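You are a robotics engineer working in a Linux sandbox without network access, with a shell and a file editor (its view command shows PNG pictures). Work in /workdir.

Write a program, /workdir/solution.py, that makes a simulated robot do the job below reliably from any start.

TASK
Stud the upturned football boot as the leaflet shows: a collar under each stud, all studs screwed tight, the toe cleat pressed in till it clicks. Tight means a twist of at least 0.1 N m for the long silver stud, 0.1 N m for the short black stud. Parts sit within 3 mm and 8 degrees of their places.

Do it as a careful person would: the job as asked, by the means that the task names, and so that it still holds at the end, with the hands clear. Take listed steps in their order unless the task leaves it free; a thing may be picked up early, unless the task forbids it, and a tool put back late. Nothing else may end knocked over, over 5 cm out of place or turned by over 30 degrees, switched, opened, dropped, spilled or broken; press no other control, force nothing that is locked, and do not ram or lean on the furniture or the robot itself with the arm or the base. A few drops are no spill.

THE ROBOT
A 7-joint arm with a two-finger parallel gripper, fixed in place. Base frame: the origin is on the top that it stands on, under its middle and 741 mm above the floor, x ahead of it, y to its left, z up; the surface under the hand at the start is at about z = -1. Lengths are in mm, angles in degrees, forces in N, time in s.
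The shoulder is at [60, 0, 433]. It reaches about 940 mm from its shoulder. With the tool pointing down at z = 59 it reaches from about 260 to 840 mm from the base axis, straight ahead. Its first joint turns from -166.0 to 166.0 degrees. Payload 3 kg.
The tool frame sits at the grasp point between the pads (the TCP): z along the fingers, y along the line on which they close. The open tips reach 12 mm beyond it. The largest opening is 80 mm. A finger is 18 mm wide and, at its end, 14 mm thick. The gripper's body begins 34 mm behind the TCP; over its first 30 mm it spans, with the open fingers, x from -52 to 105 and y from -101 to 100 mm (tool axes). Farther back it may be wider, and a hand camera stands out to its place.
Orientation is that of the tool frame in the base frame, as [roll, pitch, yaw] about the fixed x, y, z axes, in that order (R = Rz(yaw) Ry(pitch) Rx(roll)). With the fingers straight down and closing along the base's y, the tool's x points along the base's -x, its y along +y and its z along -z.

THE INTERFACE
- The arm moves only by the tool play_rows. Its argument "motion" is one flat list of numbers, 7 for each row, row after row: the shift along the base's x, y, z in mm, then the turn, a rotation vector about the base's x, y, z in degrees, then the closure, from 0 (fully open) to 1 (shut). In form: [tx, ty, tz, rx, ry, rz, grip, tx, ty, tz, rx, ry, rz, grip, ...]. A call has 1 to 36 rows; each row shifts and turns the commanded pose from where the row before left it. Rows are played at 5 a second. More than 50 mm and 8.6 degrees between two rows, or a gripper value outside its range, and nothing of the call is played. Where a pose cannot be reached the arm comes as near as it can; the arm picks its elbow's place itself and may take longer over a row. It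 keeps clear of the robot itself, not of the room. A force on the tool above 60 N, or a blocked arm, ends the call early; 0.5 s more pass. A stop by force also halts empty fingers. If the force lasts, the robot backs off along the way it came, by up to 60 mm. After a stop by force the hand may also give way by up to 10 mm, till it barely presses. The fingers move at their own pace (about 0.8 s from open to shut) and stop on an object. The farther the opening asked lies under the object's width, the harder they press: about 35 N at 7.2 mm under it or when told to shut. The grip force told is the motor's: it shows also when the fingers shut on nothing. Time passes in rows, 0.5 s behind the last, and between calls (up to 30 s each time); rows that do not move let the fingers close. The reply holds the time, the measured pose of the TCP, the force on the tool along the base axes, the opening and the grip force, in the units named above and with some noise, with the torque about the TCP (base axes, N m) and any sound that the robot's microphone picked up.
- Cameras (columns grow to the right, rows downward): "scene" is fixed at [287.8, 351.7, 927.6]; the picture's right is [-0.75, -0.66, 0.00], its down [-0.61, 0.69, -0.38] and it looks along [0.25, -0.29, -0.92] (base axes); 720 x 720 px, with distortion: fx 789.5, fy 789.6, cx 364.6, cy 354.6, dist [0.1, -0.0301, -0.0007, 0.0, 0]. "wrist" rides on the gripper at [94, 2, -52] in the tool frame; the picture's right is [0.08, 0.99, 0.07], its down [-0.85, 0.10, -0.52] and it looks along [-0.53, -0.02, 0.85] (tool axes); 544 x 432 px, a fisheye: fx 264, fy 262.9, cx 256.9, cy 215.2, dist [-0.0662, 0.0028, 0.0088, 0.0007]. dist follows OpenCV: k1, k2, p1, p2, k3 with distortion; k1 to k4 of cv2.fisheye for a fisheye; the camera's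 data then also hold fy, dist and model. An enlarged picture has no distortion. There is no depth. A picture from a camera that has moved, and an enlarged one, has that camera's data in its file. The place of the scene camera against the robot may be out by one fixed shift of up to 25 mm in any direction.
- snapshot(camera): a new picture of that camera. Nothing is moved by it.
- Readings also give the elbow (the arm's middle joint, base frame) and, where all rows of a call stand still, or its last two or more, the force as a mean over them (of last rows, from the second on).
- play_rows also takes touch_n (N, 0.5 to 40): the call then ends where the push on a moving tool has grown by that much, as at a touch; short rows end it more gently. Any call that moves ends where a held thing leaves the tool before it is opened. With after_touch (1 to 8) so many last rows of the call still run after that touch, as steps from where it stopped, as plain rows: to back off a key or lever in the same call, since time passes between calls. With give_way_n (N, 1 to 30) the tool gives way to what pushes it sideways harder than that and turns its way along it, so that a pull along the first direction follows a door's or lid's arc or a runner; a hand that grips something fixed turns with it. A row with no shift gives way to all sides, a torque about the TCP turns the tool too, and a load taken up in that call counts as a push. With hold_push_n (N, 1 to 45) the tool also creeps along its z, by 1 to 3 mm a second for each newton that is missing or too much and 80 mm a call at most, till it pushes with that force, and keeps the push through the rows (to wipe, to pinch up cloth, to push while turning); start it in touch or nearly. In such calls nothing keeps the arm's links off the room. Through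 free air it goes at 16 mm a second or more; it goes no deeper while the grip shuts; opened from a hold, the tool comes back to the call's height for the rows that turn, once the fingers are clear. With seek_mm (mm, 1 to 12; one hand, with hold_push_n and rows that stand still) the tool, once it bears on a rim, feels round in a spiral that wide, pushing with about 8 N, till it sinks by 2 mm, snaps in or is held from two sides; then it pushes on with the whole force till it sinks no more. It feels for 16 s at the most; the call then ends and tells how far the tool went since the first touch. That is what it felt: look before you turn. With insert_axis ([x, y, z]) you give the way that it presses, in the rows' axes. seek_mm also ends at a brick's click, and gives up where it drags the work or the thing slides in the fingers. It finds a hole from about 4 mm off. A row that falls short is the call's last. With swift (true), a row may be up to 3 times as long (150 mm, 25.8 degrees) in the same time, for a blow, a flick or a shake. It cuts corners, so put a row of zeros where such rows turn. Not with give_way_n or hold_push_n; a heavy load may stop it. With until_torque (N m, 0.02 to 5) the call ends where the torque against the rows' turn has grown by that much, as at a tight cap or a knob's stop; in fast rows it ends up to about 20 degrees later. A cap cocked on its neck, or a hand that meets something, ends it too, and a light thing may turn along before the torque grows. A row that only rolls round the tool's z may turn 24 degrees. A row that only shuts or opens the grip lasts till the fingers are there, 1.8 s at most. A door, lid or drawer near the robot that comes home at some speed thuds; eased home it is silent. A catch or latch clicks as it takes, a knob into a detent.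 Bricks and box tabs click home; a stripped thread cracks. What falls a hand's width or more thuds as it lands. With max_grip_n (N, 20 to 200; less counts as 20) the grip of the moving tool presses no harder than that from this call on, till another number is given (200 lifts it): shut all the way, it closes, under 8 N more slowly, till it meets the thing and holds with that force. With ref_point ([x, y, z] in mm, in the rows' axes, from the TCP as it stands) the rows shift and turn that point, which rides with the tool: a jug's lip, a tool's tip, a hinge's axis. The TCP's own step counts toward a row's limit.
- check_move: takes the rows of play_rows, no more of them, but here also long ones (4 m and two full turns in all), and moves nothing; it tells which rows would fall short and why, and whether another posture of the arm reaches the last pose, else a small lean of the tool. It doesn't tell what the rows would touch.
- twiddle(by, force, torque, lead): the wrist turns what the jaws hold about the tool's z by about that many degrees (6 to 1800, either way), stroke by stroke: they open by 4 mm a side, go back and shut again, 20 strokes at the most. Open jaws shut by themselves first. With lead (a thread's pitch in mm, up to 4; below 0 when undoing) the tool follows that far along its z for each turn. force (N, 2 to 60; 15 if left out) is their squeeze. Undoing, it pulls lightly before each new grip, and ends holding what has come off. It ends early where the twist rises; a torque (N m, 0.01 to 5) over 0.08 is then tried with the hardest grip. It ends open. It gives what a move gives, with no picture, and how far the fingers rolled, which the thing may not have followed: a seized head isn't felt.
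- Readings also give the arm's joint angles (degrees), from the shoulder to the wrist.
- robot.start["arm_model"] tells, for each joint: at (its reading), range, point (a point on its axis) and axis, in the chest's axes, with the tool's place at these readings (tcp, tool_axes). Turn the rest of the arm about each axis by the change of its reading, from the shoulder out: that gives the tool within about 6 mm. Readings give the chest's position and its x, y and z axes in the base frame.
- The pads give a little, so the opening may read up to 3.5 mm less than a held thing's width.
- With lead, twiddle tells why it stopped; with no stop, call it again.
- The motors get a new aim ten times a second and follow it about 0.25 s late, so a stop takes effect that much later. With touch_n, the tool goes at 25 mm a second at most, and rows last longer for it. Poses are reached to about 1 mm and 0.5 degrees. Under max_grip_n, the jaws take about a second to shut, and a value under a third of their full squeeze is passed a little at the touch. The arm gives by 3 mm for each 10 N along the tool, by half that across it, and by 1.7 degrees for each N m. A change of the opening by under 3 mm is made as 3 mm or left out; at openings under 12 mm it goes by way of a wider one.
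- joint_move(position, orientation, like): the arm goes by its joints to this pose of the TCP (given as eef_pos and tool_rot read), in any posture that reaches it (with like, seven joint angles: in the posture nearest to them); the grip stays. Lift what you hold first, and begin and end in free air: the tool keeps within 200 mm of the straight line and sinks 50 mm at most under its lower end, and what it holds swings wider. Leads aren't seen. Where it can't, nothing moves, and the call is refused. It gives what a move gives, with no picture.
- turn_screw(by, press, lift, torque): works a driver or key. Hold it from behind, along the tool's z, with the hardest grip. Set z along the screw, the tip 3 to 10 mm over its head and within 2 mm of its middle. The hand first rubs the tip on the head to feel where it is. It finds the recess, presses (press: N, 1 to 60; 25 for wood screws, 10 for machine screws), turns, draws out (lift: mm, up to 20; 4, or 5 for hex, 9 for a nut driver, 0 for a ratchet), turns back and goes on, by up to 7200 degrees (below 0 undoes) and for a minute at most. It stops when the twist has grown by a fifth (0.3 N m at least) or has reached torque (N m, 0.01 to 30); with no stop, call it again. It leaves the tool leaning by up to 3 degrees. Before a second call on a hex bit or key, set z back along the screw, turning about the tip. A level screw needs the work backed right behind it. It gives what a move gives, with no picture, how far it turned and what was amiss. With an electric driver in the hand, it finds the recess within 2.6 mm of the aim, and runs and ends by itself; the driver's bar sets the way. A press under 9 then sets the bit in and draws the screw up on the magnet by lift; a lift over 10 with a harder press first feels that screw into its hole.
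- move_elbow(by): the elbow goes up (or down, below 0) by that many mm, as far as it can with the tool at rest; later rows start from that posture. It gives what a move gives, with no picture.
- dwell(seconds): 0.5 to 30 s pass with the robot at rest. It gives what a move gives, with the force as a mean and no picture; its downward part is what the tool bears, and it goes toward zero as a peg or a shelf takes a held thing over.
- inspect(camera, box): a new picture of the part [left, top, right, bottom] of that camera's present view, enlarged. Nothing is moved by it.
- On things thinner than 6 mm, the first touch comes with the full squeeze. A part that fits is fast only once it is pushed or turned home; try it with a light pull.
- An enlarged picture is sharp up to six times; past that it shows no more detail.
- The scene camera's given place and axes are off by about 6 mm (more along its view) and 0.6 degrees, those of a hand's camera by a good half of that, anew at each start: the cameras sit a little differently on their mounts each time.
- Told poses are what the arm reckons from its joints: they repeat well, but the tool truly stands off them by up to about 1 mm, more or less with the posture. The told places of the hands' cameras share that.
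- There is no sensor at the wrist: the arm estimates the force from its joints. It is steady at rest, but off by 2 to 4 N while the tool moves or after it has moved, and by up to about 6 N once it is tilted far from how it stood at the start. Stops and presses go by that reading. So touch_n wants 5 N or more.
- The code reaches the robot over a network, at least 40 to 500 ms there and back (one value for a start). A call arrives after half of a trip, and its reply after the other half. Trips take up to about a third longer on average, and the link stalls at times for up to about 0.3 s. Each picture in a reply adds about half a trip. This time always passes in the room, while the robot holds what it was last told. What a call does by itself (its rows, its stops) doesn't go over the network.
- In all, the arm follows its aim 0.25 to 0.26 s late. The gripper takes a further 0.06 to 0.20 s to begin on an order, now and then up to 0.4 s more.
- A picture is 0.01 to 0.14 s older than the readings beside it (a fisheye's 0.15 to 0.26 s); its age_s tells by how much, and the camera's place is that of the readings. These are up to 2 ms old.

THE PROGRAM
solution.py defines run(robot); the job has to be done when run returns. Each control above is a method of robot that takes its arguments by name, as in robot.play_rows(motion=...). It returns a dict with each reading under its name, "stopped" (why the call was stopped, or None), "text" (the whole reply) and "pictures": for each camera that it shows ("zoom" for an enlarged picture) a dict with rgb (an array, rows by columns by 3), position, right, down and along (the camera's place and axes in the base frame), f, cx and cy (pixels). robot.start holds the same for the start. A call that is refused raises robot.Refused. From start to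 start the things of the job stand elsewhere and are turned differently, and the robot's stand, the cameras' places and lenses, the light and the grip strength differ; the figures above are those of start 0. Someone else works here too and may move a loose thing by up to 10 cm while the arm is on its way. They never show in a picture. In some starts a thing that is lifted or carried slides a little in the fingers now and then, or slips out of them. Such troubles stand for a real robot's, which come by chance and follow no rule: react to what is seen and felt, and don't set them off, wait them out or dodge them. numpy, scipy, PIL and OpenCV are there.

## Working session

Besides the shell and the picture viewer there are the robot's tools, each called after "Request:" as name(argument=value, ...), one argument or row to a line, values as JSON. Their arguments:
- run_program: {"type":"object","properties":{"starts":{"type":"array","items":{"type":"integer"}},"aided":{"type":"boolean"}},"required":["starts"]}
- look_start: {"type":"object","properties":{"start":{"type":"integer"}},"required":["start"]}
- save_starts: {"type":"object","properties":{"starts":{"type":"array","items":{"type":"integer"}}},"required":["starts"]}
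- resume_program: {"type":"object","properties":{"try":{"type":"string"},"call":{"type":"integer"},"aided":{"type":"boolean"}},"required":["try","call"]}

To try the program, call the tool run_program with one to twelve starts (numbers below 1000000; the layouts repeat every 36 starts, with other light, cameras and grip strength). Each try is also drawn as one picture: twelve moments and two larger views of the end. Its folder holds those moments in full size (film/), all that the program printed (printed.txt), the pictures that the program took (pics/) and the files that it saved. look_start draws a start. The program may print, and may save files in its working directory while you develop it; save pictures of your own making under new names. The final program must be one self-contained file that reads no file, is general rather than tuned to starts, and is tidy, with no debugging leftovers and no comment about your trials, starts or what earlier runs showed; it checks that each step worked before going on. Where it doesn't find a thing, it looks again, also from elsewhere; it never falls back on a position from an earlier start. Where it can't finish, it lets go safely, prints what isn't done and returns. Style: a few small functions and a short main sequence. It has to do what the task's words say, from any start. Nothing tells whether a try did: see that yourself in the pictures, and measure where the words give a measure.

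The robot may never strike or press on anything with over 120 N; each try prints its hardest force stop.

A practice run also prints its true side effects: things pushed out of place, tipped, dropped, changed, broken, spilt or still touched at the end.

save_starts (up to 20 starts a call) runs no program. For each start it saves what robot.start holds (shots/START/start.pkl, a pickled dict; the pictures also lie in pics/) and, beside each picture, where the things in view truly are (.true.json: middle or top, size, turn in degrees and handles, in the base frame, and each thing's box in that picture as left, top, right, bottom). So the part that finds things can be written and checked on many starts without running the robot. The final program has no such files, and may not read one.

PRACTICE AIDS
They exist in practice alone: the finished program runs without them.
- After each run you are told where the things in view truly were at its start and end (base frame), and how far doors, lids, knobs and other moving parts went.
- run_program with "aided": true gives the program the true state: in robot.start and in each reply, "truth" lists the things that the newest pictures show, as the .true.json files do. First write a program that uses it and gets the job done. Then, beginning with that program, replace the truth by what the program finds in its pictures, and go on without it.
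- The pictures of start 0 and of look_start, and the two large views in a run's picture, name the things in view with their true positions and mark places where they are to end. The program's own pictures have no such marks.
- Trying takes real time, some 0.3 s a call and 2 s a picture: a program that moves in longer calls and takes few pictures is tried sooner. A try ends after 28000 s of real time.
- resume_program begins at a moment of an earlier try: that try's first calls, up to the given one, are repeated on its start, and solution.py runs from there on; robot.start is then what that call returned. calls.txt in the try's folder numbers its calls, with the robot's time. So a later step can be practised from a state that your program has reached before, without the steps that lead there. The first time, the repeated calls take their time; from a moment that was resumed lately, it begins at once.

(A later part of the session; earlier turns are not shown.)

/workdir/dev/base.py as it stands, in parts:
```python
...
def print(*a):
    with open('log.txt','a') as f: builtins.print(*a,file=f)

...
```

```bash
cd /workdir; cat src/60_fetch.py src/30_find.py; cat dev/hook.py; cat dev/ed.py
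```

```text
# ---------------------------------------------------------------- fetching a part

def travel(arm, bench, goal):
    """Go to a pose by the lowest clear route; where room is scarce, feel the way down."""
    furniture = bench.furniture()
    for height in range(195, 400, 30):
        if all(body_room(arm, hand, furniture[:-1]) > 20
               for hand in route(arm, goal, height) if hand.p[2] > height - 1):
            break
    room = min(body_room(arm, goal, furniture), finger_room(goal, max(arm.gap, arm.opening), furniture))
    arm.go(goal, height, **({"touch_n": 9} if room < 12 else {}))


def pusher(arm, bench, point, way, heading):
    """A hand that stands with both fingers beside a point, ready to push it along a way; None if there is no room."""
    across = unit(np.cross(UP, point - SHOULDER))
    options = [((lean + abs(pitch) + 3 * rise) / 10,
                hand_at(point - 22 * way + rise * UP, turn(*lean * across) @ tool_axes(heading + side, pitch)), PUSH_GAP)
               for lean, pitch, side, rise in grid((0, 4, 9, 18), (0, 15, -15), (0, 180), (0, 4))]
    return cheapest(arm, options, bench.obstacles(point)) or cheapest(arm, options, replace(bench, leeway=6).obstacles(point))


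def push(arm, bench, hand, way, far):
    arm.gap = PUSH_GAP
    travel(arm, bench, raised(hand, 45))
    if arm.lower(hand) > 5:
        raise Trouble("the fingers do not get down to push")
    arm.follow([shifted(hand, (far + 15) * way)], step=3, touch_n=35)
    arm.follow([shifted(arm.aim, -8 * way)])
    bench.boot = shifted(bench.boot, far * way)
    relocate_boot(arm, bench)
    relocate_board(arm, bench)


def boot_push(arm, bench, goal):
    """The next push on the edge of the sole that slides the boot toward a place, if there is one."""
    for x, y, facing, most in (0, 43.5, 97, 60), (0, -40, -100, 30), (125, 0, 13, 45), (-125.5, 0, 180, 45):
        edge = bench.boot.world([x, y, 0])
        way = unit(bench.boot.p - edge)
        far = min((goal - bench.boot.p) @ way, most)
        hand = far > 9 and pusher(arm, bench, edge, way, bearing(bench.boot.R[:, 0]) + facing)
        if hand:
            return hand, way, far
    return None


def board_push(arm, bench, shift):
    """The push on the cleat's block that shifts the whole board, if there is one."""
    edge = bench.board.world(SLOTS[-1] + [15, 0, 0]) + 2 * UP
    hand = pusher(arm, bench, edge, unit(shift), bearing(bench.board.R[:, 0]))
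    return hand and (hand, unit(shift), np.linalg.norm(shift))


def rearrange(arm, bench, good):
    """Push the boot, or else the board, toward the nearest place that makes the bench good; tells whether it could."""
    places = bench.home.p + grid((-40, -20, 0, 15), (-70, -55, -42, -28, 0, 25, 42), [0]) @ bench.home.R.T
    shifts = sorted(places - bench.boot.p, key=lambda shift: np.abs(shift @ bench.boot.R) @ [2, 1, 0])
    pull = bench.home.p + 36 * bench.home.R @ unit(SLOTS[-1] * [1, 1, 0]) - bench.board.p
    for shift in [*shifts, pull]:
        moved = bench.moved(shift, shift is pull or bench.board_follows)
        if np.linalg.norm(shift) > 10 and moved.boot_has_room() and good(moved):
            plan = (boot_push(arm, bench, moved.boot.p) if shift is not pull
                    else board_push(arm, bench, shift) or boot_push(arm, bench, bench.home.p))
            if plan:
                note('make_room', shift @ bench.boot.R, shift is pull, bench.board_follows, good.__name__)
                push(arm, bench, *plan)
                return True
    return False


def make_room(arm, bench, part):
    """Rearrange the bench a little so that the hand gets at a part, or else do with less room."""
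    def graspable(moved):
        along = (moved.board.p - bench.board.p) * bench.carries(part)
        return plan_grasp(arm, moved, shifted(part, along), [(cost, shifted(hand, along), gap) for cost, hand, gap in options])

    for bench.leeway in (0, 6, 10, 15, 21):
        options = list(grasps(bench, part))
        note('leeway', bench.leeway)
        if graspable(bench) or rearrange(arm, bench, graspable):
            return
    bench.forget(part.middle)
    raise Trouble(f"there is no room to take the {part.kind}")


def bring_in_reach(arm, bench):
    """Slide the boot away from the robot if the next place is too near for an upright hand."""
    for margin in (12, 0) if "stud" in bench.due().kind else [0]:
        for _ in range(4):
            if bench.due_in_reach(margin) or not rearrange(arm, bench, lambda moved: moved.due_in_reach(margin)):
                break


def hovering(hand):
    """The pose over a grasp from which the camera sees the part."""
    heading, pitch = attitude(hand)
    return hand_at(hand.p + HOVER * UP, tool_axes(heading, pitch if pitch > -28 else 0))


def look_closely(arm, bench, part, reach=12):
    bench.forget(part.middle)
    view = arm.look(part.middle, 33 + reach)
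    seen = recognise(view, bench, [part.kind], part.middle, reach)
    if part.score and seen.kind == part.kind:
        seen = best([seen, locate(view, part, 8, below(foot(part)))])
    note('seen', seen, bench.boot.local(seen.middle)); show(arm, 'seen', view, [seen], half=24)
    as_before = np.linalg.norm(seen.middle - part.middle) < 3 and seen.R[:, 2] @ part.R[:, 2] > 0.95
    if seen.score > (0.38 if as_before else 0.48):
        bench.enter(seen)
        if seen.kind == part.kind:
            return seen
    raise Trouble(f"the {part.kind} is not where it was")


def approach(arm, bench, part):
    """Come over a part and look at it closely; gives the part as seen and the hand that takes it, if any."""
    hand = plan_grasp(arm, bench, part)
    for _ in range(4):
        if hand is None:
            return part, None
        note('plan', part, 'heading', wrap(attitude(hand)[0] - bearing(bench.boot.R[:, 0])), 'pitch', attitude(hand)[1], 'slant', slant(part, hand), 'room', body_room(arm, hand, bench.obstacles(part.middle)))
        arm.gap = width(part, hand) + PLAY
        with arm.attempt(hand):
            travel(arm, bench, hovering(hand))
            part = look_closely(arm, bench, part)
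        planned, hand = hand, plan_grasp(arm, bench, part)
        if hand and angle_between(hand, planned) < 16 and np.linalg.norm(hand.p - planned.p) < 10:
            break
    return part, hand


def check_hold(arm):
    if not -5 < arm.opening - arm.span < 2:
        raise Trouble(f"the {arm.load.kind} is not held properly")


def let_go(arm):
    """Open the jaws and draw back; gives the part as it was left."""
    part, arm.load = arm.held, None
    arm.jaws(arm.span + PLAY)
    arm.lift(HOVER)
    arm.aim = arm.hand
    return part


def take(arm, bench, part, hand):
    with arm.attempt(hand):
        arm.span = width(part, hand)
        arm.gap = arm.span + PLAY
        if angle_between(hand, arm.aim) > 16:
            travel(arm, bench, raised(hand, HOVER))
        arm.follow([raised(hand, 22)])
        if arm.lower(hand) > 2.5:
            raise Trouble(f"the fingers do not get down round the {part.kind}")
        arm.jaws(0, 35 if part.kind == "cleat" else 20)
        arm.holds(part)
        try:
            check_hold(arm)
        except Trouble:
            let_go(arm)
            raise
        bench.forget(part.middle)
        arm.lift(HOVER)
        check_hold(arm)
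        bench.laid_at, bench.leeway = (), 0


def layings(arm, bench):
    """Hand poses that lay the held part on the sole, each with a cost.

    A collar should come down the right way up; another part on its side, its head to the open side of the boot.
    """
    spots = bench.boot.world(LEDGES if family(arm.load) == "collar" else LEDGES[:1])
    side = bearing(bench.boot.R[:, 0]) - 90 - 15 * np.sign(bench.boot.local(SHOULDER)[0])
    for (rank, spot), heading, pitch in itertools.product(enumerate(spots), range(0, 360, 15), PITCHES):
        R = tool_axes(side + heading, pitch)
        part = replace(arm.load, R=R @ arm.load.R)
        part = shifted(part, spot - part.middle)
        hand = arm.bringing(part.p, R)
        lowest = min(foot(part, True), hand.world(FINGER)[:, 2].min() - 0.5)
        if family(part) == "collar":
            cost = np.interp(part.tilt, [0, 45, 60, 66, 120, 180], [0, 0.5, 1.5, 9, 9, 4])
        else:
            cost = abs(part.tilt - 90) / 60 + abs(wrap(bearing(part.R[:, 2]) - side)) / 30
        yield cost + rank + abs(pitch) / 100, raised(hand, spot[2] - lowest), arm.span + PLAY


def set_down(arm, bench):
    """Lay the held part on the sole, where the hand can come at it from the side; gives the pose used."""
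    hand = cheapest(arm, layings(arm, bench), bench.obstacles(bench.boot.world(WAIST)))
    if hand is None:
        raise Trouble("there is no room on the sole")
    note('set_down', 'heading', wrap(attitude(hand)[0] - bearing(bench.boot.R[:, 0])), 'pitch', attitude(hand)[1], 'slant', slant(arm.held, arm.hand))
    with arm.attempt(hand):
        travel(arm, bench, raised(hand, 25))
        arm.lower(hand, 10)
    bench.laid_at = tuple(bench.boot.local(arm.held.middle)[:2])
    let_go(arm)
    return hand


def look_on_sole(arm, bench, kind):
    """See how the part lies that was laid on the sole, if it has stayed there."""
    part = Thing(kind, bench.boot.world([*bench.laid_at, 2]), bench.boot.R, bench.boot.scale)
    for spin in (45, -45, 135):
        with contextlib.suppress(Trouble):
            travel(arm, bench, above(part.middle + 60 * UP, 0, spin))
            look_closely(arm, bench, part, 22)
            return
    bench.laid_at = ()


def choose(arm, bench, kind):
    """The part of a kind to take next: one on the sole, or else a well-seen one that the hand gets at."""
    if bench.laid_at and not any(map(bench.on_sole, bench.loose)):
        look_on_sole(arm, bench, kind)
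    if not any(part.kind == kind for part in bench.loose):
        survey(arm, bench)
    parts = sorted((part for part in bench.loose if part.kind == kind), key=lambda part: -part.score)
    if not parts:
        raise Trouble(f"no {kind} is to be seen")
    parts = list(filter(bench.on_sole, parts)) or [part for part in parts if part.score > parts[0].score - 0.3]
    return next((part for part in parts if plan_grasp(arm, bench, part)), parts[0])


def fetch(arm, bench, kind):
    """Get a part of this kind into the fingers in such a way that it can be fitted."""
    bring_in_reach(arm, bench)
    last_laying = []
    for _ in range(8):
        part, hand = approach(arm, bench, choose(arm, bench, kind))
        if hand is None:
            make_room(arm, bench, part)
            continue
        take(arm, bench, part, hand)
        if fit_to_place(part, hand) and (bench.due_in_reach() or bench.on_sole(part)):
            return
        arm.failed += last_laying
        last_laying = [set_down(arm, bench)]
        bring_in_reach(arm, bench)
    raise Trouble(f"no good hold on the {kind} is found")


# ---------------------------------------------------------------- finding the boot

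def spot_boot(view):
    """Search a whole picture for the sole."""
    middle = view.at_height(view.pos + view.axes[:, 2], -TABLE)
    patch = view.patch(middle, 560, 3, from_above=True)
    field = patch.edge_field(1.2, 0.1)
    boot = best(slide(patch, field, Thing("boot", middle, turn(0, 0, yaw), scale))
                for yaw, scale in grid(range(0, 360, 4), (0.91, 0.96, 1.01, 1.06, 1.11)))
    return best(refine(view, replace(boot, p=view.at_height(boot.p, -TABLE * scale), scale=scale),
                       freedom([5, 5, 0], [0, 0, 3]), 1.2) for scale in np.arange(0.88, 1.13, 0.015))


def find_boot(arm):
    """Look with the hand camera, from over the place where the scene camera shows the boot, or else all round."""
    arm.gap = 80
    for azimuth, spin in (15, 45), (50, 0), (-25, 90), (30, -45):
        hint = spot_boot(View.of(arm.robot.snapshot(camera="scene")["pictures"]["scene"]))
        arm.go(above(hint.p + 270 * UP, 0, spin) if hint.score > 0.55 else from_polar(azimuth, 400, 400, 0, 0, 45), 400)
        boot = spot_boot(arm.look())
        note('spot', hint, boot)
        if boot.score > 0.55:
            return boot
    raise Trouble("the boot is nowhere to be seen")


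def track_boot(view, boot, reach, turns=(0,)):
    boot = match(view, [replace(boot, R=turn(0, 0, yaw) @ boot.R) for yaw in turns], reach, 2)[0]
    return refine(view, boot, freedom([3, 3, 0], [0, 0, 2]), 0.8)


def adjust(boot, sightings, height_doubt):
    """Solve for the camera's mount and the boot's pose and scale from sightings of the landmarks."""
    def changed(x):
        return replace(boot, p=boot.p + x[6:9], R=turn(0, 0, x[9]) @ boot.R, scale=boot.scale + x[10] / 100)

    def misses(x):
        marks = landmarks(changed(x))
        miss = np.ravel([(remount(view, x[:6]).project(marks[i].p) - uv) / view.focal
                         * np.linalg.norm(marks[i].p - view.pos) / 0.2 for view, i, uv in sightings])
        return np.r_[miss / (1 + miss ** 2) ** 0.25, x / [4, 4, 5, 0.5, 0.5, 0.5, 30, 30, height_doubt, 10, 3]]

    x = least_squares(misses, np.zeros(11)).x
    return x[:6], changed(x)


def feel_sole(arm, boot):
    arm.gap = 16
    arm.go(above(boot.world(WAIST) + 25 * UP), boot.p[2] + 50)
    if not arm.touch_down(raised(arm.aim, -25), 0.8):
        raise Trouble("the sole is not where it seemed to be")
    return arm.hand.p[2] - TIP


def calibrate(arm, guess):
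    """View the sole from many sides and touch it, to learn how the camera sits and just where the boot stands."""
    boot, sightings = guess, []
    for x, height, lean, spin in [(0, 190, 0, 45), (0, 130, 0, -45), (60, 50, 0, -135), (60, 50, 0, -45),
                                  (-70, 50, 0, -45), (0, 90, 25, 45), (0, 100, -15, 45), (-70, 50, 0, 135),
                                  (60, 50, 0, 135), (60, 50, 0, 45)]:
        arm.go(above(boot.world([x, -10, height]), lean, spin), 0 if sightings else 340)
        view = arm.look(boot.world([x, 0, 0]), 75 if x else 160)
        for i, mark in enumerate(landmarks(boot if x else track_boot(view, boot, 30))):
            mark = refine(view, match(view, [mark], 6, 0.35)[0], freedom([1, 1, 0], [0, 0, 0]), 0.2)
            if mark.score > 0.45 and np.abs(view.project(mark.p) / len(view.rgb) - 0.5).max() < 0.45:
                sightings.append((remount(view, -arm.mount), i, view.project(mark.p)))
        arm.mount, boot = adjust(guess, sightings, 10)
    note('calib', len(sightings), arm.mount, boot)
    if len(sightings) < 20:
        raise Trouble("the inserts cannot be made out")
    arm.mount, boot = adjust(raised(boot, feel_sole(arm, boot) - boot.p[2]), sightings, 0.02)
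    note('calib', len(sightings), arm.mount, boot)
    return boot


# ---- development hooks
import pickle, time, traceback
np.set_printoptions(precision=2, suppress=True, linewidth=200)
def _fmt(a):
    if isinstance(a, Thing): return f"<{a.kind} {np.round(a.p,2)} yaw {bearing(a.R[:,0]):.1f} tilt {a.tilt:.1f} s {a.scale:.4f} sc {a.score:.2f}>"
    if isinstance(a, float): return f"{a:.2f}"
    if isinstance(a, (list,tuple)): return '['+', '.join(_fmt(b) for b in a)+']'
    return str(a)
def note(*a):
    with open('log.txt','a') as f: print(*map(_fmt,a),file=f)
def keep(name,obj):
    def plain(o):
        if isinstance(o,(Thing,View)): return dict(o.__dict__)
        if isinstance(o,(list,tuple)): return [plain(x) for x in o]
        if isinstance(o,dict): return {k:plain(x) for k,x in o.items()}
        return o
    pickle.dump(plain(obj),open(name+'.pkl','wb'))
def show(arm,tag,view,things,screens=(),half=18,px=240):
    p=view.patch(things[0].middle,half,2*half/px); im=(255*(np.nan_to_num(p.rgb)/255)**(1/1.5)).astype('u1')[:px,:px,::-1].copy()
    for t in things:
        for u in t.edges(p,screens)[1]: cv2.circle(im,tuple(int(a) for a in (u*4).round()),3,(0,255,0),-1,cv2.LINE_AA,2)
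    cv2.imwrite(f'f{arm.robot.n:04d}_{tag}.png',im); keep(f'f{arm.robot.n:04d}_{tag}',dict(view=replace(view,rgb=cv2.imencode('.jpg',view.rgb,[1,97])[1]),things=things,screens=list(screens),hand=arm.hand,load=arm.load))
class Spy:
    def __init__(s,r): s.r=r; s.start=r.start; s.Refused=r.Refused; s.n=0; s.truth=None
    def __getattr__(s,name):
        def call(**k):
            s.n+=1; L=getattr(s.r,name)(**k)
            if L.get('truth'): s.truth=L['truth']
            extra=[l.split('; the commanded')[0] for l in L['text'].split('\n') if not l.startswith(('joints allow','time','eef','tool_rot','mean force','wrist_','opening','finger_f','joint an','elbow','chest'))]
            o={a:b for a,b in k.items() if a!='motion'}
            if 'eef_pos' in L: note(f"  #{s.n} {name[:4]}{len(k.get('motion',[]))//7}",o or '','t',L['time'],*[str(L[q]).replace(' ','') for q in('eef_pos','tool_rot')],'F',str(L['wrist_force']).replace(' ',''),'Tz',L['wrist_torque'][2],'o',L['opening'],'q',str([round(q) for q in L['joint angles']]).replace(' ',''),*extra)
            else: note(f"  #{s.n}",name,*(extra if name=='check_move' else []))
            return L
        return call
_run=run
def run(robot):
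    t0=time.time()
    try: _run(Spy(robot))
    except Exception: note(traceback.format_exc()); raise
    finally: note('real',time.time()-t0,'cpu',time.process_time())
def sub(f,a,b,n=1):
    f='/workdir/src/'+f.replace('.py','')+'.py'; s=open(f).read(); assert a in s,(f,a); open(f,'w').write(s.replace(a,b,n))
def between(f,a,b,new):
    f='/workdir/src/'+f.replace('.py','')+'.py'; s=open(f).read(); i=s.index(a); j=s.index(b,i) if b else len(s); open(f,'w').write(s[:i]+new+s[j:])
```

```bash
cd /workdir; dev/lg.sh 039_start187 312 336 330; cat dev/lg.sh; grep -n "#124[1-3] " runs/039_start115/printed.txt | cut -c1-600
```

```text
  #312 play6 {touch_n: 6} [229.4,338.2,155.4] [180.0,-0.1,-164.1] F [-0.4,3.2,-0.5] o 16.90
  #313 play13 {touch_n: 6} [229.3,338.2,151.7] [180.0,-0.2,-164.1] F [-0.7,2.7,-0.4] o 16.90 stopped in row 6
  #314 play2  [229.3,338.2,151.7] [180.0,-0.2,-164.1] F [-0.8,2.7,-0.2] o 16.90
gauge <silver stud [228.45 338.28 137.36] yaw 133.4 tilt 28.8 sc 0.72> in hand [ 0.74  0.31 14.34] was [ 0.7   0.36 13.25] slant -28.60 -24.81
  #316 play10  [215.0,402.1,177.7] [-180.0,0.3,-164.1] F [0.2,1.4,1.4] o 16.90
sight <blue collar [213.99 402.47 129.5 ] yaw 3.3 tilt 0.0 sc 0.92> [0.23 0.63 0.  ] slid 0.37 0.64
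  #318 play4  [207.8,400.9,174.9] [-179.9,28.8,-163.8] F [-0.5,0.5,-0.4] o 16.90
  #319 play2  [207.9,400.7,163.6] [-179.8,28.8,-163.6] F [-1.6,3.3,-2.4] o 16.90
  #320 play1  [208.3,400.5,161.1] [-179.8,28.7,-163.7] F [-1.4,2.2,-2.3] o 16.90
  #321 play21 {touch_n: 6} [208.0,400.2,156.5] [-179.8,28.7,-163.6] F [-1.5,2.9,0.0] o 16.90 stopped in row 7
offer silver stud 0 before [-0.22  0.03 18.67] after [ 0.15  0.23 14.07] sunk 2.25
  #322 play13 {ref_point: [5.907712362547215, 2.009898778328875, -12.934660929271047]} [208.2,405.6,154.9] [179.8,28.5,151.0] F [-1.3,3.4,3.5] o 15.20
  #323 play5  [208.2,405.6,154.8] [179.8,28.5,151.0] F [-1.5,5.0,-3.7] o 15.20
catch 0.40 -0.10
  #324 play2 {max_grip_n: 20} [208.2,405.6,154.8] [179.8,28.6,151.0] F [0.1,1.5,0.4] o 26.30
  #325 play5  [208.2,405.7,154.8] [179.8,28.6,151.0] F [0.1,1.6,0.4] o 26.30 out of reach, approached as far as the arm can: row 1 (row 1: the arm would meet the robots body; short by 11.0 mm and 0.0 degrees)
TROUBLE a pose is out of reach
===== fit_part silver stud [-90, -20, 0] 2
  #326 play4  [208.2,405.5,154.8] [-163.8,23.6,-172.2] F [0.3,1.5,-0.1] o 26.30
  #327 play3  [208.2,405.3,250.1] [-164.0,23.6,-172.5] F [-1.0,1.5,-0.8] o 26.30
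  #328 join0 {position: [237.44375396262942, 305.66339547897024, 250.0], orientation: [-180.0, 0.0, -120.13602775186776], like: [59.863972248132285, -12.014198375493365, 0.0, 164.4811229620839, 0.0, 27.53307541340947, 0.0]} [238.1,305.4,249.9] [-180.0,-0.1,-120.2] F [-1.8,1.4,-0.5] o 26.30
  #329 play4  [237.3,305.3,259.7] [-180.0,-0.1,-120.3] F [-3.2,2.0,-0.9] o 26.30
  #330 play3  [237.3,305.2,259.7] [-180.0,-0.1,-120.3] F [-3.1,2.0,-0.9] o 26.30
relocate <boot [236.72 305.24 129.5 ] yaw -88.8 tilt 0.0 sc 0.66> [ 0.38 -0.67  0.  ]
  #333 play21  [416.7,244.9,329.6] [179.9,0.2,124.4] F [-1.2,4.1,1.4] o 26.30
  #334 play3  [416.6,245.0,329.6] [179.9,0.2,124.5] F [-1.2,4.0,1.5] o 26.30
#!/bin/bash
# lg.sh rundir from to
sed -n "/#$2 /,/#$3 /p" /workdir/runs/$1/log.txt | grep -v -E '(inspect|snapshot)$' | sed "s/ Tz.* o / o /; s/ q \[[^]]*\]//; s/: the force on the tool changed.*//; s/ t [0-9.]* / /; s/stops so far[^N]*N//; s/hardest press of base[^N]*N//; s/ s [01]\.[0-9]*//; s/'//g" | cut -c1-${4:-190}
```

```bash
cd /workdir; grep -E "#(1239|1240|1241|1243|1244) " runs/039_start115/log.txt | cut -c1-420; grep -E "#(321|322|325|326|327) " runs/039_start187/log.txt | cut -c1-420; grep -c "meet the robot" runs/03[5-9]*/log.txt | grep -v ":0"; grep -E "=====|TROUBLE|make_room|survey" runs/039_start115/log.txt | cut -c1-200 | tail -60
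```

```text
  #1239 play36  t 3703.60 [306.7,124.4,329.4] [-178.1,9.8,36.8] F [-0.6,0.9,-1.1] Tz -0.05 o 24.80 q [36,-36,-10,167,-7,60,-185]
  #1240 play5  t 3705.10 [278.4,38.1,330.3] [-164.5,18.8,50.3] F [0.7,2.1,-1.5] Tz -0.06 o 24.80 q [35,-40,-27,166,-14,77,-204]
  #1241 play14 {'touch_n': 9} t 3717.30 [279.2,37.9,69.4] [-179.9,0.0,47.3] F [0.5,1.2,-0.5] Tz -0.15 o 24.80 q [123,-37,-144,162,-121,25,-130]
  #1243 play5  t 3718.90 [278.5,38.5,131.0] [-179.9,0.1,47.3] F [-1.1,0.7,-3.6] Tz -0.12 o 24.80 q [124,-16,-141,170,-102,10,-142] out of reach, approached as far as the arm can: row 2 (row 2: the arm would meet the robot's body; short by 11.0 mm and 0.0 degrees)
  #1244 play3  t 3719.70 [278.6,38.3,130.8] [-179.9,0.1,47.3] F [-1.1,0.7,-3.6] Tz -0.13 o 24.80 q [124,-16,-141,170,-102,10,-142] out of reach, approached as far as the arm can: row 1 (row 1: the arm would meet the robot's body; short by 40.0 mm and 0.0 degrees)
  #321 play21 {'touch_n': 6} t 960.10 [208.0,400.2,156.5] [-179.8,28.7,-163.6] F [-1.5,2.9,0.0] Tz 0.12 o 16.90 q [136,34,-62,152,-51,-4,117] stopped in row 7: the force on the tool changed by as much as was asked
  #322 play13 {'ref_point': [5.907712362547215, 2.009898778328875, -12.934660929271047]} t 963.30 [208.2,405.6,154.9] [179.8,28.5,151.0] F [-1.3,3.4,3.5] Tz 0.09 o 15.20 q [132,30,-50,144,-8,27,120]
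  #325 play5  t 967.20 [208.2,405.7,154.8] [179.8,28.6,151.0] F [0.1,1.6,0.4] Tz 0.06 o 26.30 q [132,30,-50,144,-8,27,120] out of reach, approached as far as the arm can: row 1 (row 1: the arm would meet the robot's body; short by 11.0 mm and 0.0 degrees)
  #326 play4  t 968.50 [208.2,405.5,154.8] [-163.8,23.6,-172.2] F [0.3,1.5,-0.1] Tz -0.04 o 26.30 q [127,28,-47,144,-14,27,91]
  #327 play3  t 969.70 [208.2,405.3,250.1] [-164.0,23.6,-172.5] F [-1.0,1.5,-0.8] Tz -0.08 o 26.30 q [140,8,-62,144,-29,44,97]
runs/035_start115/log.txt:19
runs/035_start79/log.txt:36
runs/035_start98/log.txt:1
runs/038_start115/log.txt:17
runs/038_start151/log.txt:95
runs/039_start115/log.txt:83
runs/039_start187/log.txt:3
make_room [  5.59 -21.8    0.  ] False False graspable
TROUBLE the fingers do not get down round the orange collar
===== fit_part orange collar [76, -29.30, 0] 1
make_room [-6.5 69.2  0. ] False False <lambda>
make_room [-4.68 36.22  0.  ] False False <lambda>
make_room [-3.65 25.57  0.  ] False False <lambda>
make_room [ -0.49 -68.28   0.  ] False False graspable
make_room [ -8.46 -48.06   0.  ] False True graspable
make_room [-9.62 98.3   0.  ] False False <lambda>
===== check_flat orange collar [76, -29.30, 0] 0
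===== fit_part black stud [26, 29.30, 0] 0
===== screw_in black stud [26, 29.30, 0] 0
===== fit_part black stud [76, 26.70, 0] 0
make_room [-18.67  11.52   0.  ] False True <lambda>
make_room [-42.62 -15.05   0.  ] False True <lambda>
make_room [-3.04 39.47  0.  ] False False <lambda>
===== screw_in black stud [76, 26.70, 0] 0
===== fit_part black stud [26, -26.70, 0] 0
make_room [-42.99 -15.51   0.  ] False True <lambda>
make_room [-47.17 -47.14   0.  ] True False <lambda>
TROUBLE the black stud is not where it was
===== fit_part black stud [26, -26.70, 0] 1
TROUBLE the black stud is not where it was
===== fit_part black stud [26, -26.70, 0] 2
survey black stud 0.56 t87 [278.  41.  33.]; cleat 0.59 t59 [168. 543.   9.]; black stud 0.61 t90 [348.  66.  32.];
===== screw_in black stud [26, -26.70, 0] 0
===== fit_part black stud [76, -29.30, 0] 0
TROUBLE the black stud is not where it was
===== fit_part black stud [76, -29.30, 0] 1
survey cleat 0.48 t54 [274. 134.  16.]; black stud 0.54 t89 [279.  33.  32.]; cleat 0.88 t58 [160. 545.   9.];
TROUBLE the black stud is not where it was
===== fit_part black stud [76, -29.30, 0] 2
survey black stud 0.47 t56 [329. 704.   6.]; black stud 0.51 t86 [276.  35.  33.]; cleat 0.69 t59 [165. 546.   9.];
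TROUBLE the black stud is not where it was
===== fit_part black stud [76, -29.30, 0] 3
TROUBLE the black stud is not where it was
===== fit_part black stud [76, -29.30, 0] 4
survey black stud 0.50 t88 [277.  35.  32.]; cleat 0.72 t57 [165. 546.   9.];
TROUBLE the black stud is not where it was
===== fit_part black stud [76, -29.30, 0] 5
survey cleat 0.45 t0 [350.  69.  27.]; black stud 0.55 t90 [279.  41.  32.]; cleat 0.56 t180 [172. 543.  17.];
TROUBLE the black stud is not where it was
===== fit_part black stud [76, -29.30, 0] 6
survey black stud 0.56 t89 [279.  33.  32.]; cleat 0.89 t58 [160. 545.   9.];
TROUBLE the black stud is not where it was
===== fit_part black stud [76, -29.30, 0] 7
survey black stud 0.51 t86 [276.  35.  32.]; cleat 0.85 t45 [166. 546.   8.];
TROUBLE the black stud is not where it was
===== fit_part black stud [76, -29.30, 0] 8
TROUBLE a pose is out of reach
===== fit_part black stud [76, -29.30, 0] 9
TROUBLE a pose is out of reach
===== fit_part black stud [76, -29.30, 0] 10
TROUBLE a pose is out of reach
===== fit_part black stud [76, -29.30, 0] 11
TROUBLE a pose is out of reach
===== fit_part black stud [76, -29.30, 0] 12
TROUBLE a pose is out of reach
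===== fit_part black stud [76, -29.30, 0] 13
TROUBLE a pose is out of reach
```

```bash
cd /workdir; python3 - <<'E'
import glob,re,collections
C=collections.Counter(); n=0
for f in sorted(glob.glob('runs/03[0-9]*/log.txt')):
    n+=1; last=''
    for l in open(f):
        if l.startswith('  #'): continue
        w=l.split()[0] if l.split() else ''
        if w=='TROUBLE':
            C[(last,re.sub('(silver|black|blue|orange) ','',l.strip()))]+=1
            if last in('sight','offer','catch'): print(f,last,l.strip())
        last=w
print(n)
for k,v in C.most_common(): print(v,k)
E
```

```text
runs/030_start0/log.txt sight TROUBLE the black stud and its place are not seen where they should be
runs/030_start10/log.txt offer TROUBLE the cleat does not go in
runs/030_start10/log.txt sight TROUBLE the cleat and its place are not seen where they should be
runs/030_start10/log.txt offer TROUBLE the cleat does not go in
runs/030_start10/log.txt offer TROUBLE the cleat does not go in
runs/030_start10/log.txt offer TROUBLE the cleat does not go in
runs/030_start10/log.txt offer TROUBLE the cleat does not go in
runs/030_start10/log.txt offer TROUBLE the cleat does not go in
runs/030_start10/log.txt offer TROUBLE the cleat does not go in
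runs/030_start10/log.txt offer TROUBLE the cleat does not go in
runs/030_start10/log.txt offer TROUBLE the cleat does not go in
runs/030_start18/log.txt sight TROUBLE the black stud and its place are not seen where they should be
runs/030_start23/log.txt sight TROUBLE the black stud and its place are not seen where they should be
runs/030_start23/log.txt catch TROUBLE the black stud does not go in
runs/030_start23/log.txt offer TROUBLE the cleat does not go in
runs/031_start10/log.txt sight TROUBLE the cleat and its place are not seen where they should be
runs/031_start27/log.txt sight TROUBLE the blue collar and its place are not seen where they should be
runs/031_start7/log.txt sight TROUBLE the black stud and its place are not seen where they should be
runs/031_start7/log.txt sight TROUBLE the black stud and its place are not seen where they should be
runs/031_start7/log.txt sight TROUBLE a pose is out of reach
runs/031_start7/log.txt catch TROUBLE the black stud does not go in
runs/031_start7/log.txt sight TROUBLE the black stud and its place are not seen where they should be
runs/032_start32/log.txt offer TROUBLE the blue collar does not go in
runs/032_start37/log.txt catch TROUBLE the silver stud does not go in
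runs/032_start47/log.txt sight TROUBLE the black stud and its place are not seen where they should be
runs/032_start48/log.txt sight TROUBLE the black stud is not held properly
runs/033_start39/log.txt sight TROUBLE the orange collar and its place are not seen where they should be
runs/033_start56/log.txt sight TROUBLE the black stud and its place are not seen where they should be
runs/035_start79/log.txt catch TROUBLE the black stud does not go in
runs/038_start121/log.txt sight TROUBLE the blue collar and its place are not seen where they should be
runs/038_start122/log.txt sight TROUBLE the silver stud and its place are not seen where they should be
runs/039_start131/log.txt sight TROUBLE the orange collar and its place are not seen where they should be
runs/039_start138/log.txt sight TROUBLE the cleat and its place are not seen where they should be
runs/039_start187/log.txt catch TROUBLE a pose is out of reach
88
35 ('leeway', 'TROUBLE there is no room to take the collar')
34 ('seen', 'TROUBLE the collar is not where it was')
34 ('=====', 'TROUBLE a pose is out of reach')
23 ('seen', 'TROUBLE the stud is not where it was')
15 ('seen', 'TROUBLE the fingers do not get down round the collar')
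11 ('placing', 'TROUBLE the hand is stopped on its way')
10 ('offer', 'TROUBLE the cleat does not go in')
9 ('sight', 'TROUBLE the stud and its place are not seen where they should be')
9 ('plan', 'TROUBLE the hand is stopped on its way')
9 ('relocate', 'TROUBLE a pose is out of reach')
9 ('survey', 'TROUBLE no stud is to be seen')
8 ('survey', 'TROUBLE there is no room to take the collar')
7 ('survey', 'TROUBLE there is no room to take the stud')
4 ('catch', 'TROUBLE the stud does not go in')
4 ('sight', 'TROUBLE the collar and its place are not seen where they should be')
4 ('seen', 'TROUBLE there is no room to take the stud')
3 ('sight', 'TROUBLE the cleat and its place are not seen where they should be')
3 ('make_room', 'TROUBLE there is no room to take the stud')
3 ('gauge', 'TROUBLE a pose is out of reach')
3 ('survey', 'TROUBLE no collar is to be seen')
2 ('TROUBLE', 'TROUBLE a pose is out of reach')
2 ('make_room', 'TROUBLE there is no room to take the collar')
2 ('plan', 'TROUBLE a pose is out of reach')
2 ('=====', 'TROUBLE the stud does not come tight')
2 ('seen', 'TROUBLE the collar is not held properly')
1 ('set_down', 'TROUBLE a pose is out of reach')
1 ('sight', 'TROUBLE a pose is out of reach')
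1 ('offer', 'TROUBLE the collar does not go in')
1 ('spot', 'TROUBLE set_up')
1 ('sight', 'TROUBLE the stud is not held properly')
1 ('seen', 'TROUBLE the fingers do not get down round the stud')
1 ('set_down', 'TROUBLE no good hold on the stud is found')
1 ('catch', 'TROUBLE a pose is out of reach')
```

```bash
cd /workdir; grep -l Traceback runs/0[23]*/log.txt; grep -h "Not fitted" runs/03*/printed.txt | sed 's/.*(//' | sort | uniq -c; cat src/10_view.py src/20_shapes.py
```

```text
      4 a pose is out of reach).
      2 no silver stud is to be seen).
      1 the blue collar is not where it was).
      1 the boot is nowhere to be seen).
      1 the cleat does not go in).
      1 the fingers do not get down round the blue collar).
      1 the hand is stopped on its way).
      1 there is no room to take the black stud).
      4 there is no room to take the orange collar).
# ---------------------------------------------------------------- pictures

@dataclass
class View:
    """A picture with its camera.  The columns of `axes` are right, down and along."""
    rgb: np.ndarray
    pos: np.ndarray
    axes: np.ndarray
    focal: np.ndarray
    centre: np.ndarray
    fisheye: np.ndarray = None

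    @classmethod
    def of(cls, pic):
        axes = Rotation.from_matrix(np.c_[pic["right"], pic["down"], pic["along"]]).as_matrix()
        focal, centre = np.array([pic["f"], pic.get("fy", pic["f"])]), np.array([pic["cx"], pic["cy"]])
        view = cls(pic["rgb"], np.array(pic["position"], float), axes, focal, centre)
        if pic.get("model") != "radial":
            return replace(view, fisheye=pic.get("dist"))
        lens = np.vstack([np.c_[np.diag(focal), centre], UP])
        return replace(view, rgb=cv2.undistort(view.rgb, lens, np.array(pic["dist"], float)))

    def project(self, points):
        q = (points - self.pos) @ self.axes
        if self.fisheye is None:
            return self.centre + self.focal * q[..., :2] / np.maximum(q[..., 2:], 1.0)
        t = np.arctan2(np.hypot(q[..., :1], q[..., 1:2]), q[..., 2:])
        return self.centre + self.focal * unit(q[..., :2]) * t * np.polyval([*self.fisheye[::-1], 1], t * t)

    def at_height(self, point, z):
        """The point at height z on the line of sight through `point`."""
        return self.pos + (point - self.pos) * (z - self.pos[2]) / (point[2] - self.pos[2])

    def patch(self, middle, half, mm, from_above=False):
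        """The view round a point, free of distortion, at `mm` a pixel; NaN where nothing is seen."""
        along = -UP if from_above else unit(middle - self.pos)
        right = np.array([1.0, 0, 0]) if from_above else unit(np.cross(self.axes[:, 1], along))
        axes = np.c_[right, np.cross(along, right), along]
        n = int(half / mm)
        steps = np.arange(-n, n + 1) * mm
        uv = self.project(middle + steps[None, :, None] * axes[:, 0] + steps[:, None, None] * axes[:, 1])
        shrink = np.linalg.norm(uv[n, n + 1] - uv[n, n])
        source = cv2.GaussianBlur(self.rgb.astype(np.float32), (0, 0), float(np.clip(0.35 * shrink, 0.3, 4)))
        rgb = cv2.remap(source, uv.astype(np.float32), None, cv2.INTER_LINEAR, borderValue=[np.nan] * 3)
        q = (middle - self.pos) @ axes
        return View(rgb, self.pos, axes, np.full(2, q[2] / mm), n - q[:2] / mm)

    def gradients(self, blur):
        shade = cv2.GaussianBlur(np.log(self.rgb + 12), (0, 0), blur)
        return [np.nan_to_num(g) for g in np.gradient(shade, axis=(1, 0))]

    def edge_field(self, blur, faint=0.03):
        """Edge directions as vectors of doubled angle, of length 1 on any clear edge."""
        gx, gy = self.gradients(blur)
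        return doubled(gx, gy).sum(2) / ((gx * gx + gy * gy).sum(2, keepdims=True) + np.float32(faint ** 2))


def doubled(x, y):
    return np.stack([x * x - y * y, 2 * x * y], -1)


def sample(image, uv):
    return cv2.remap(image, uv.astype(np.float32), None, cv2.INTER_LINEAR)


# ---------------------------------------------------------------- edge models

def ring(radius, z, sides=32, x=0.0, y=0.0):
    a = np.arange(sides) * 2 * np.pi / sides
    return np.c_[x + radius * np.cos(a), y + radius * np.sin(a), np.full(sides, z)]


def lathe(*profile, **where):
    return np.vstack([ring(radius, z, **where) for radius, z in profile])


def planes_of(corners):
    return np.unique(ConvexHull(corners).equations.round(5), axis=0)


def outside(planes, points):
    """How far points lie outside a convex solid."""
    return (points @ planes[:, :3].T + planes[:, 3]).max(-1)


def hidden_by(planes, points, eye):
    """Which points a convex solid, given by its planes, hides from the eye."""
    rate = (eye - points) @ planes[:, :3].T + 1e-9
    t = -(points @ planes[:, :3].T + planes[:, 3] + 0.15) / rate
    return np.where(rate < 0, t, 0).max(-1) < np.where(rate > 0, t, 1).min(-1)


class Shape:
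    """Edges of convex solids, and flat loops (points, +1 or -1 for the side that they show to)."""

    def __init__(self, solids, loops=(), step=1.0, inner=0.7):
        self.inner = inner
        self.corners = np.vstack([*solids, *(loop for loop, _ in loops)])
        self.radius = np.linalg.norm(self.corners, axis=1).max()
        self.solids, lines = [], []
        for solid in solids:
            hull = ConvexHull(solid)
            self.solids.append(planes_of(solid))
            normals = hull.equations[:, :3]
            for i, k in np.argwhere(hull.neighbors > np.arange(len(normals))[:, None]):
                n, m = normals[i], normals[hull.neighbors[i, k]]
                if n @ m < 0.9999:
                    lines.append((*solid[np.delete(hull.simplices[i], k)], n, m, n @ m < 0.7))
        for loop, side in loops:
            lines += [(a, b, UP * side, UP * side, True) for a, b in zip(loop, np.roll(loop, 1, 0))]
        rows = []
        for a, b, n, m, sharp in lines:
            count = max(1, round(np.linalg.norm(b - a) / step))
            rows += [(a + (b - a) * (i + 0.5) / count, (b - a) / count, n, m, sharp) for i in range(count)]
        self.points, self.runs, self.left, self.right, self.sharp = map(np.array, zip(*rows))


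@dataclass
class Thing:
    kind: str
    p: np.ndarray
    R: np.ndarray
    scale: float
    score: float = 0.0

    def world(self, points):
        return self.p + self.scale * np.asarray(points) @ self.R.T

    def local(self, points):
        return (points - self.p) @ self.R / self.scale

    @property
    def middle(self):
        return self.world([0, 0, 4])

    @property
    def tilt(self):
        return float(np.degrees(np.arccos(np.clip(self.R[2, 2], -1, 1))))

    def edges(self, view, screens=()):
        """Visible edge samples: places, pixels, normals in the picture and weights."""
        shape, eye = SHAPES[self.kind], self.local(view.pos)
        a, b = [((eye - shape.points) * n).sum(1) > 0 for n in (shape.left, shape.right)]
        seen = np.flatnonzero((a ^ b) | (a & shape.sharp))
        for planes in shape.solids:
            seen = seen[~hidden_by(planes, shape.points[seen], eye)]
        for planes in screens:
            seen = seen[~hidden_by(planes, self.world(shape.points[seen]), view.pos)]
        points = self.world(shape.points[seen])
        uv = view.project(points)
        run = view.project(self.world(shape.points[seen] + shape.runs[seen])) - uv
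        sight = unit(shape.points[seen] - eye)
        aside = shape.points[seen] + 40 * sight + [[[0.6]], [[-0.6]]] * unit(np.cross(shape.runs[seen], sight))
        inner = np.all(sum(hidden_by(planes, aside, eye) for planes in shape.solids), axis=0)
        return points, uv, unit(run[:, ::-1] * [1, -1]), np.hypot(*run.T) * np.where(inner, shape.inner, 1.0)


def best(things):
    return max(things, key=lambda thing: thing.score)


def slide(patch, field, thing, reach=np.inf, screens=()):
    """Shift a thing across a patch to where its edges match the edge field best; a near match is preferred."""
    _, uv, normal, weight = thing.edges(patch, screens)
    if len(uv) < 6 or np.ptp(uv, axis=0).max() > len(field) - 3:
        return replace(thing, score=0.0)
    corner = np.floor(uv.min(0))
    u, v = (uv - corner).round().astype(int).T
    template = np.zeros((v.max() + 1, u.max() + 1, 2), np.float32)
    np.add.at(template, (v, u), doubled(*normal.T) * weight[:, None] / weight.sum())
    scores = cv2.matchTemplate(field, template, cv2.TM_CCORR)
    mm = (thing.p - patch.pos) @ patch.axes[:, 2] / patch.focal[0]
    right, down = ((np.arange(count) - first) * mm for count, first in zip(scores.T.shape, corner))
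    _, score, _, (u, v) = cv2.minMaxLoc(scores - 0.1 * (right ** 2 + down[:, None] ** 2) / reach ** 2)
    return replace(thing, p=thing.p + patch.axes @ [right[u], down[v], 0], score=score)


def match(view, guesses, reach, mm, screens=()):
    """Look for a thing within about `reach` of some guesses; gives them shifted, the best first."""
    radius = SHAPES[guesses[0].kind].radius * guesses[0].scale
    perspective = 1 + 0.4 * min(1, radius / np.linalg.norm(guesses[0].p - view.pos))
    patch = view.patch(guesses[0].p, radius * perspective + reach, mm)
    field = patch.edge_field(1.1)
    found = [(slide(patch, field, guess, reach, screens), guess.p[2]) for guess in guesses]
    return sorted((replace(t, p=view.at_height(t.p, z)) for t, z in found), key=lambda t: -t.score)


def refine(view, thing, freedom, mm, screens=()):
    """Fit a thing's edges to the picture.  Each row of `freedom` is a shift and a turn that it may make."""
    patch = view.patch(thing.p, SHAPES[thing.kind].radius * thing.scale * 1.2 + 16 * mm, mm)
    gx, gy = patch.gradients(0.9)
    offsets = np.arange(-8, 8.1, 0.25)
    start, x = thing, np.zeros(len(freedom))
    for width in (5, 4, 3, 2.5, 2, 2, 2):
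        points, uv, normal, weight = thing.edges(patch, screens)
        if len(uv) < 6:
            return replace(thing, score=0.0)
        line = uv[:, None] + offsets[:, None] * normal[:, None]
        across = sample(gx, line) * normal[:, :1, None] + sample(gy, line) * normal[:, 1:, None]
        strength = np.linalg.norm(across, axis=2)
        peaks = (strength == ndimage.maximum_filter1d(strength, 7)) * strength ** 2 / (strength ** 2 + 0.03 ** 2)
        peaks *= np.exp(-0.5 * (offsets / width) ** 2)
        miss = offsets[peaks.argmax(1)]
        trust = weight * mm * peaks.max(1) / (1 + (2.5 * miss / width) ** 2)
        moves = freedom[:, None, :3] + np.cross(np.radians(freedom[:, None, 3:]), points - thing.p)
        slope = ((patch.project(points + 0.01 * moves) - uv) * normal).sum(2) * 100
        x += np.linalg.solve(slope * trust @ slope.T + np.eye(len(x)), slope @ (trust * miss) - x)
        thing = replace(start, p=start.p + x @ freedom[:, :3], R=turn(*x @ freedom[:, 3:]) @ start.R)
    return replace(thing, score=agreement(patch.edge_field(1.4, 0.01), uv, normal, weight))


def agreement(field, uv, normal, weight):
    """The share of a model's edges that the picture bears out, in the direction where that is least."""
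    met = (sample(field, uv[None])[0] * doubled(*normal.T)).sum(1)
    spread = normal.T * weight
    return float(np.linalg.eigvals(np.linalg.solve(spread @ normal + np.eye(2), spread * met @ normal)).real.min())


def freedom(shift, turns, axes=np.eye(3)):
    """How far a fit may shift along and turn about each of three axes."""
    return np.diag([*shift, *turns]) @ np.kron(np.eye(2), axes.T)




# ---------------------------------------------------------------- the things of the job

def stud_shape(*crown, inner):
    return Shape([lathe((8.55, 0), (8.55, 8.4), sides=6), lathe((7.2, 8.4), *crown),
                  lathe((2.4, -SHANK), (2.4, 0), sides=16)], [(ring(*crown[-1]), 1)], inner=inner)


def cleat_shape():
    corner = [(0.6, 0), (1.7, 0.8), (2, 2), (2, CLEAT - 2), (1.7, CLEAT - 0.8), (0.6, CLEAT)]
    body = np.vstack([lathe(*corner, sides=12, x=x, y=y) for x, y in grid((-11, 11), (-4, 4))])
    return Shape([body, *(lathe((1.2, -PIN), (2.1, 2 - PIN), (2.1, 0), sides=16, x=x) for x in (-7, 7))])


# The boot's frame lies in the sole, x toward the toe.  A part's frame lies in the face that it sits on.
SHANK, PIN, INSERT, COLLAR, CLEAT = 7.0, 8.0, 5.8, 8.1, 11.6
TABLE, BOARD, PLATE, RACK = -124, -112, -104, -98.5
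HEEL = [(-90, 20, 0), (-90, -20, 0)]
FOREFOOT = [(26, 29.3, 0), (76, 26.7, 0), (26, -26.7, 0), (76, -29.3, 0)]
TOE, WAIST = (112.2, -4, 0), (-30, -8, 0)
LEDGES = [(-32, -15, 0), (104, -4, 0)]
SOLE = np.array([(x, y, 0) for x, y in [
    (-133, 0), (-130, 14), (-122, 27), (-111, 35), (-100, 37.5), (-15, 41), (25, 47.3), (50, 49), (75, 47),
    (100, 37.4), (120, 21.7), (130, 8), (133.5, -7), (130, -22), (120, -33), (100, -45), (80, -50.5), (62, -51.6),
    (40, -49.8), (20, -44.7), (-6, -37), (-20, -34.7), (-75, -39), (-100, -39.3), (-112, -36), (-122, -28),
    (-130, -16)]])
TRAYS = [grid((-280, 280), (-130, 130), (TABLE, BOARD)), grid((163, 253), (-68, 68), (BOARD, RACK)),
         grid((-225, -195), (-107, -63), (BOARD, RACK))]
SLOTS = np.r_[grid((185, 231), (-46, 0, 46), [RACK]), [(-210, -85, RACK)]]
SHAPES = {
    "board": Shape(TRAYS, step=4),
    "leaflet": Shape([], [(np.array([(-210, 0, 2), (210, 0, 2), (210, 72, 126), (-210, 72, 126)]), 1)], step=4),
    "boot": Shape([lathe((4.5, 0), (4.5, INSERT), sides=10, x=x, y=y) for x, y, _ in HEEL + FOREFOOT],
                  [(SOLE, 1)] + [(ring(2.5, 0, 8, TOE[0], TOE[1] + y), 1) for y in (-7, 7)], step=2.5),
    "insert": Shape([lathe((4.5, 0), (4.5, INSERT))], [(ring(2.6, INSERT - 0.5), 1)]),
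    "holes": Shape([], [(ring(2.5, 0, x=x), 1) for x in (-7, 7)]),
    "blue collar": Shape([lathe((11.3, 0), (11.3, 3.8), (8.9, COLLAR))], [(ring(5.1, COLLAR), 1), (ring(5.1, 0), -1)]),
    "silver stud": stud_shape((6.2, 13), (4.1, 16.1), inner=0.8),
    "black stud": stud_shape((5.7, 10.5), (4, 11.9), inner=0.25),
    "cleat": cleat_shape(),
}
SHAPES["orange collar"] = SHAPES["blue collar"]
STEPS = [(kind, site) for kind, sites in [("blue collar", HEEL), ("silver stud", HEEL), ("orange collar", FOREFOOT),
                                          ("black stud", FOREFOOT), ("cleat", [TOE])] for site in sites]


def seat(boot, kind, site):
    """A thing in its place on the boot."""
    return Thing(kind, boot.world(site + COLLAR * ("stud" in kind) * UP), turn(0, 0, 90) @ boot.R, boot.scale)


def landmarks(boot):
    return [seat(boot, "insert", site) for site in HEEL + FOREFOOT] + [seat(boot, "holes", TOE)]
```

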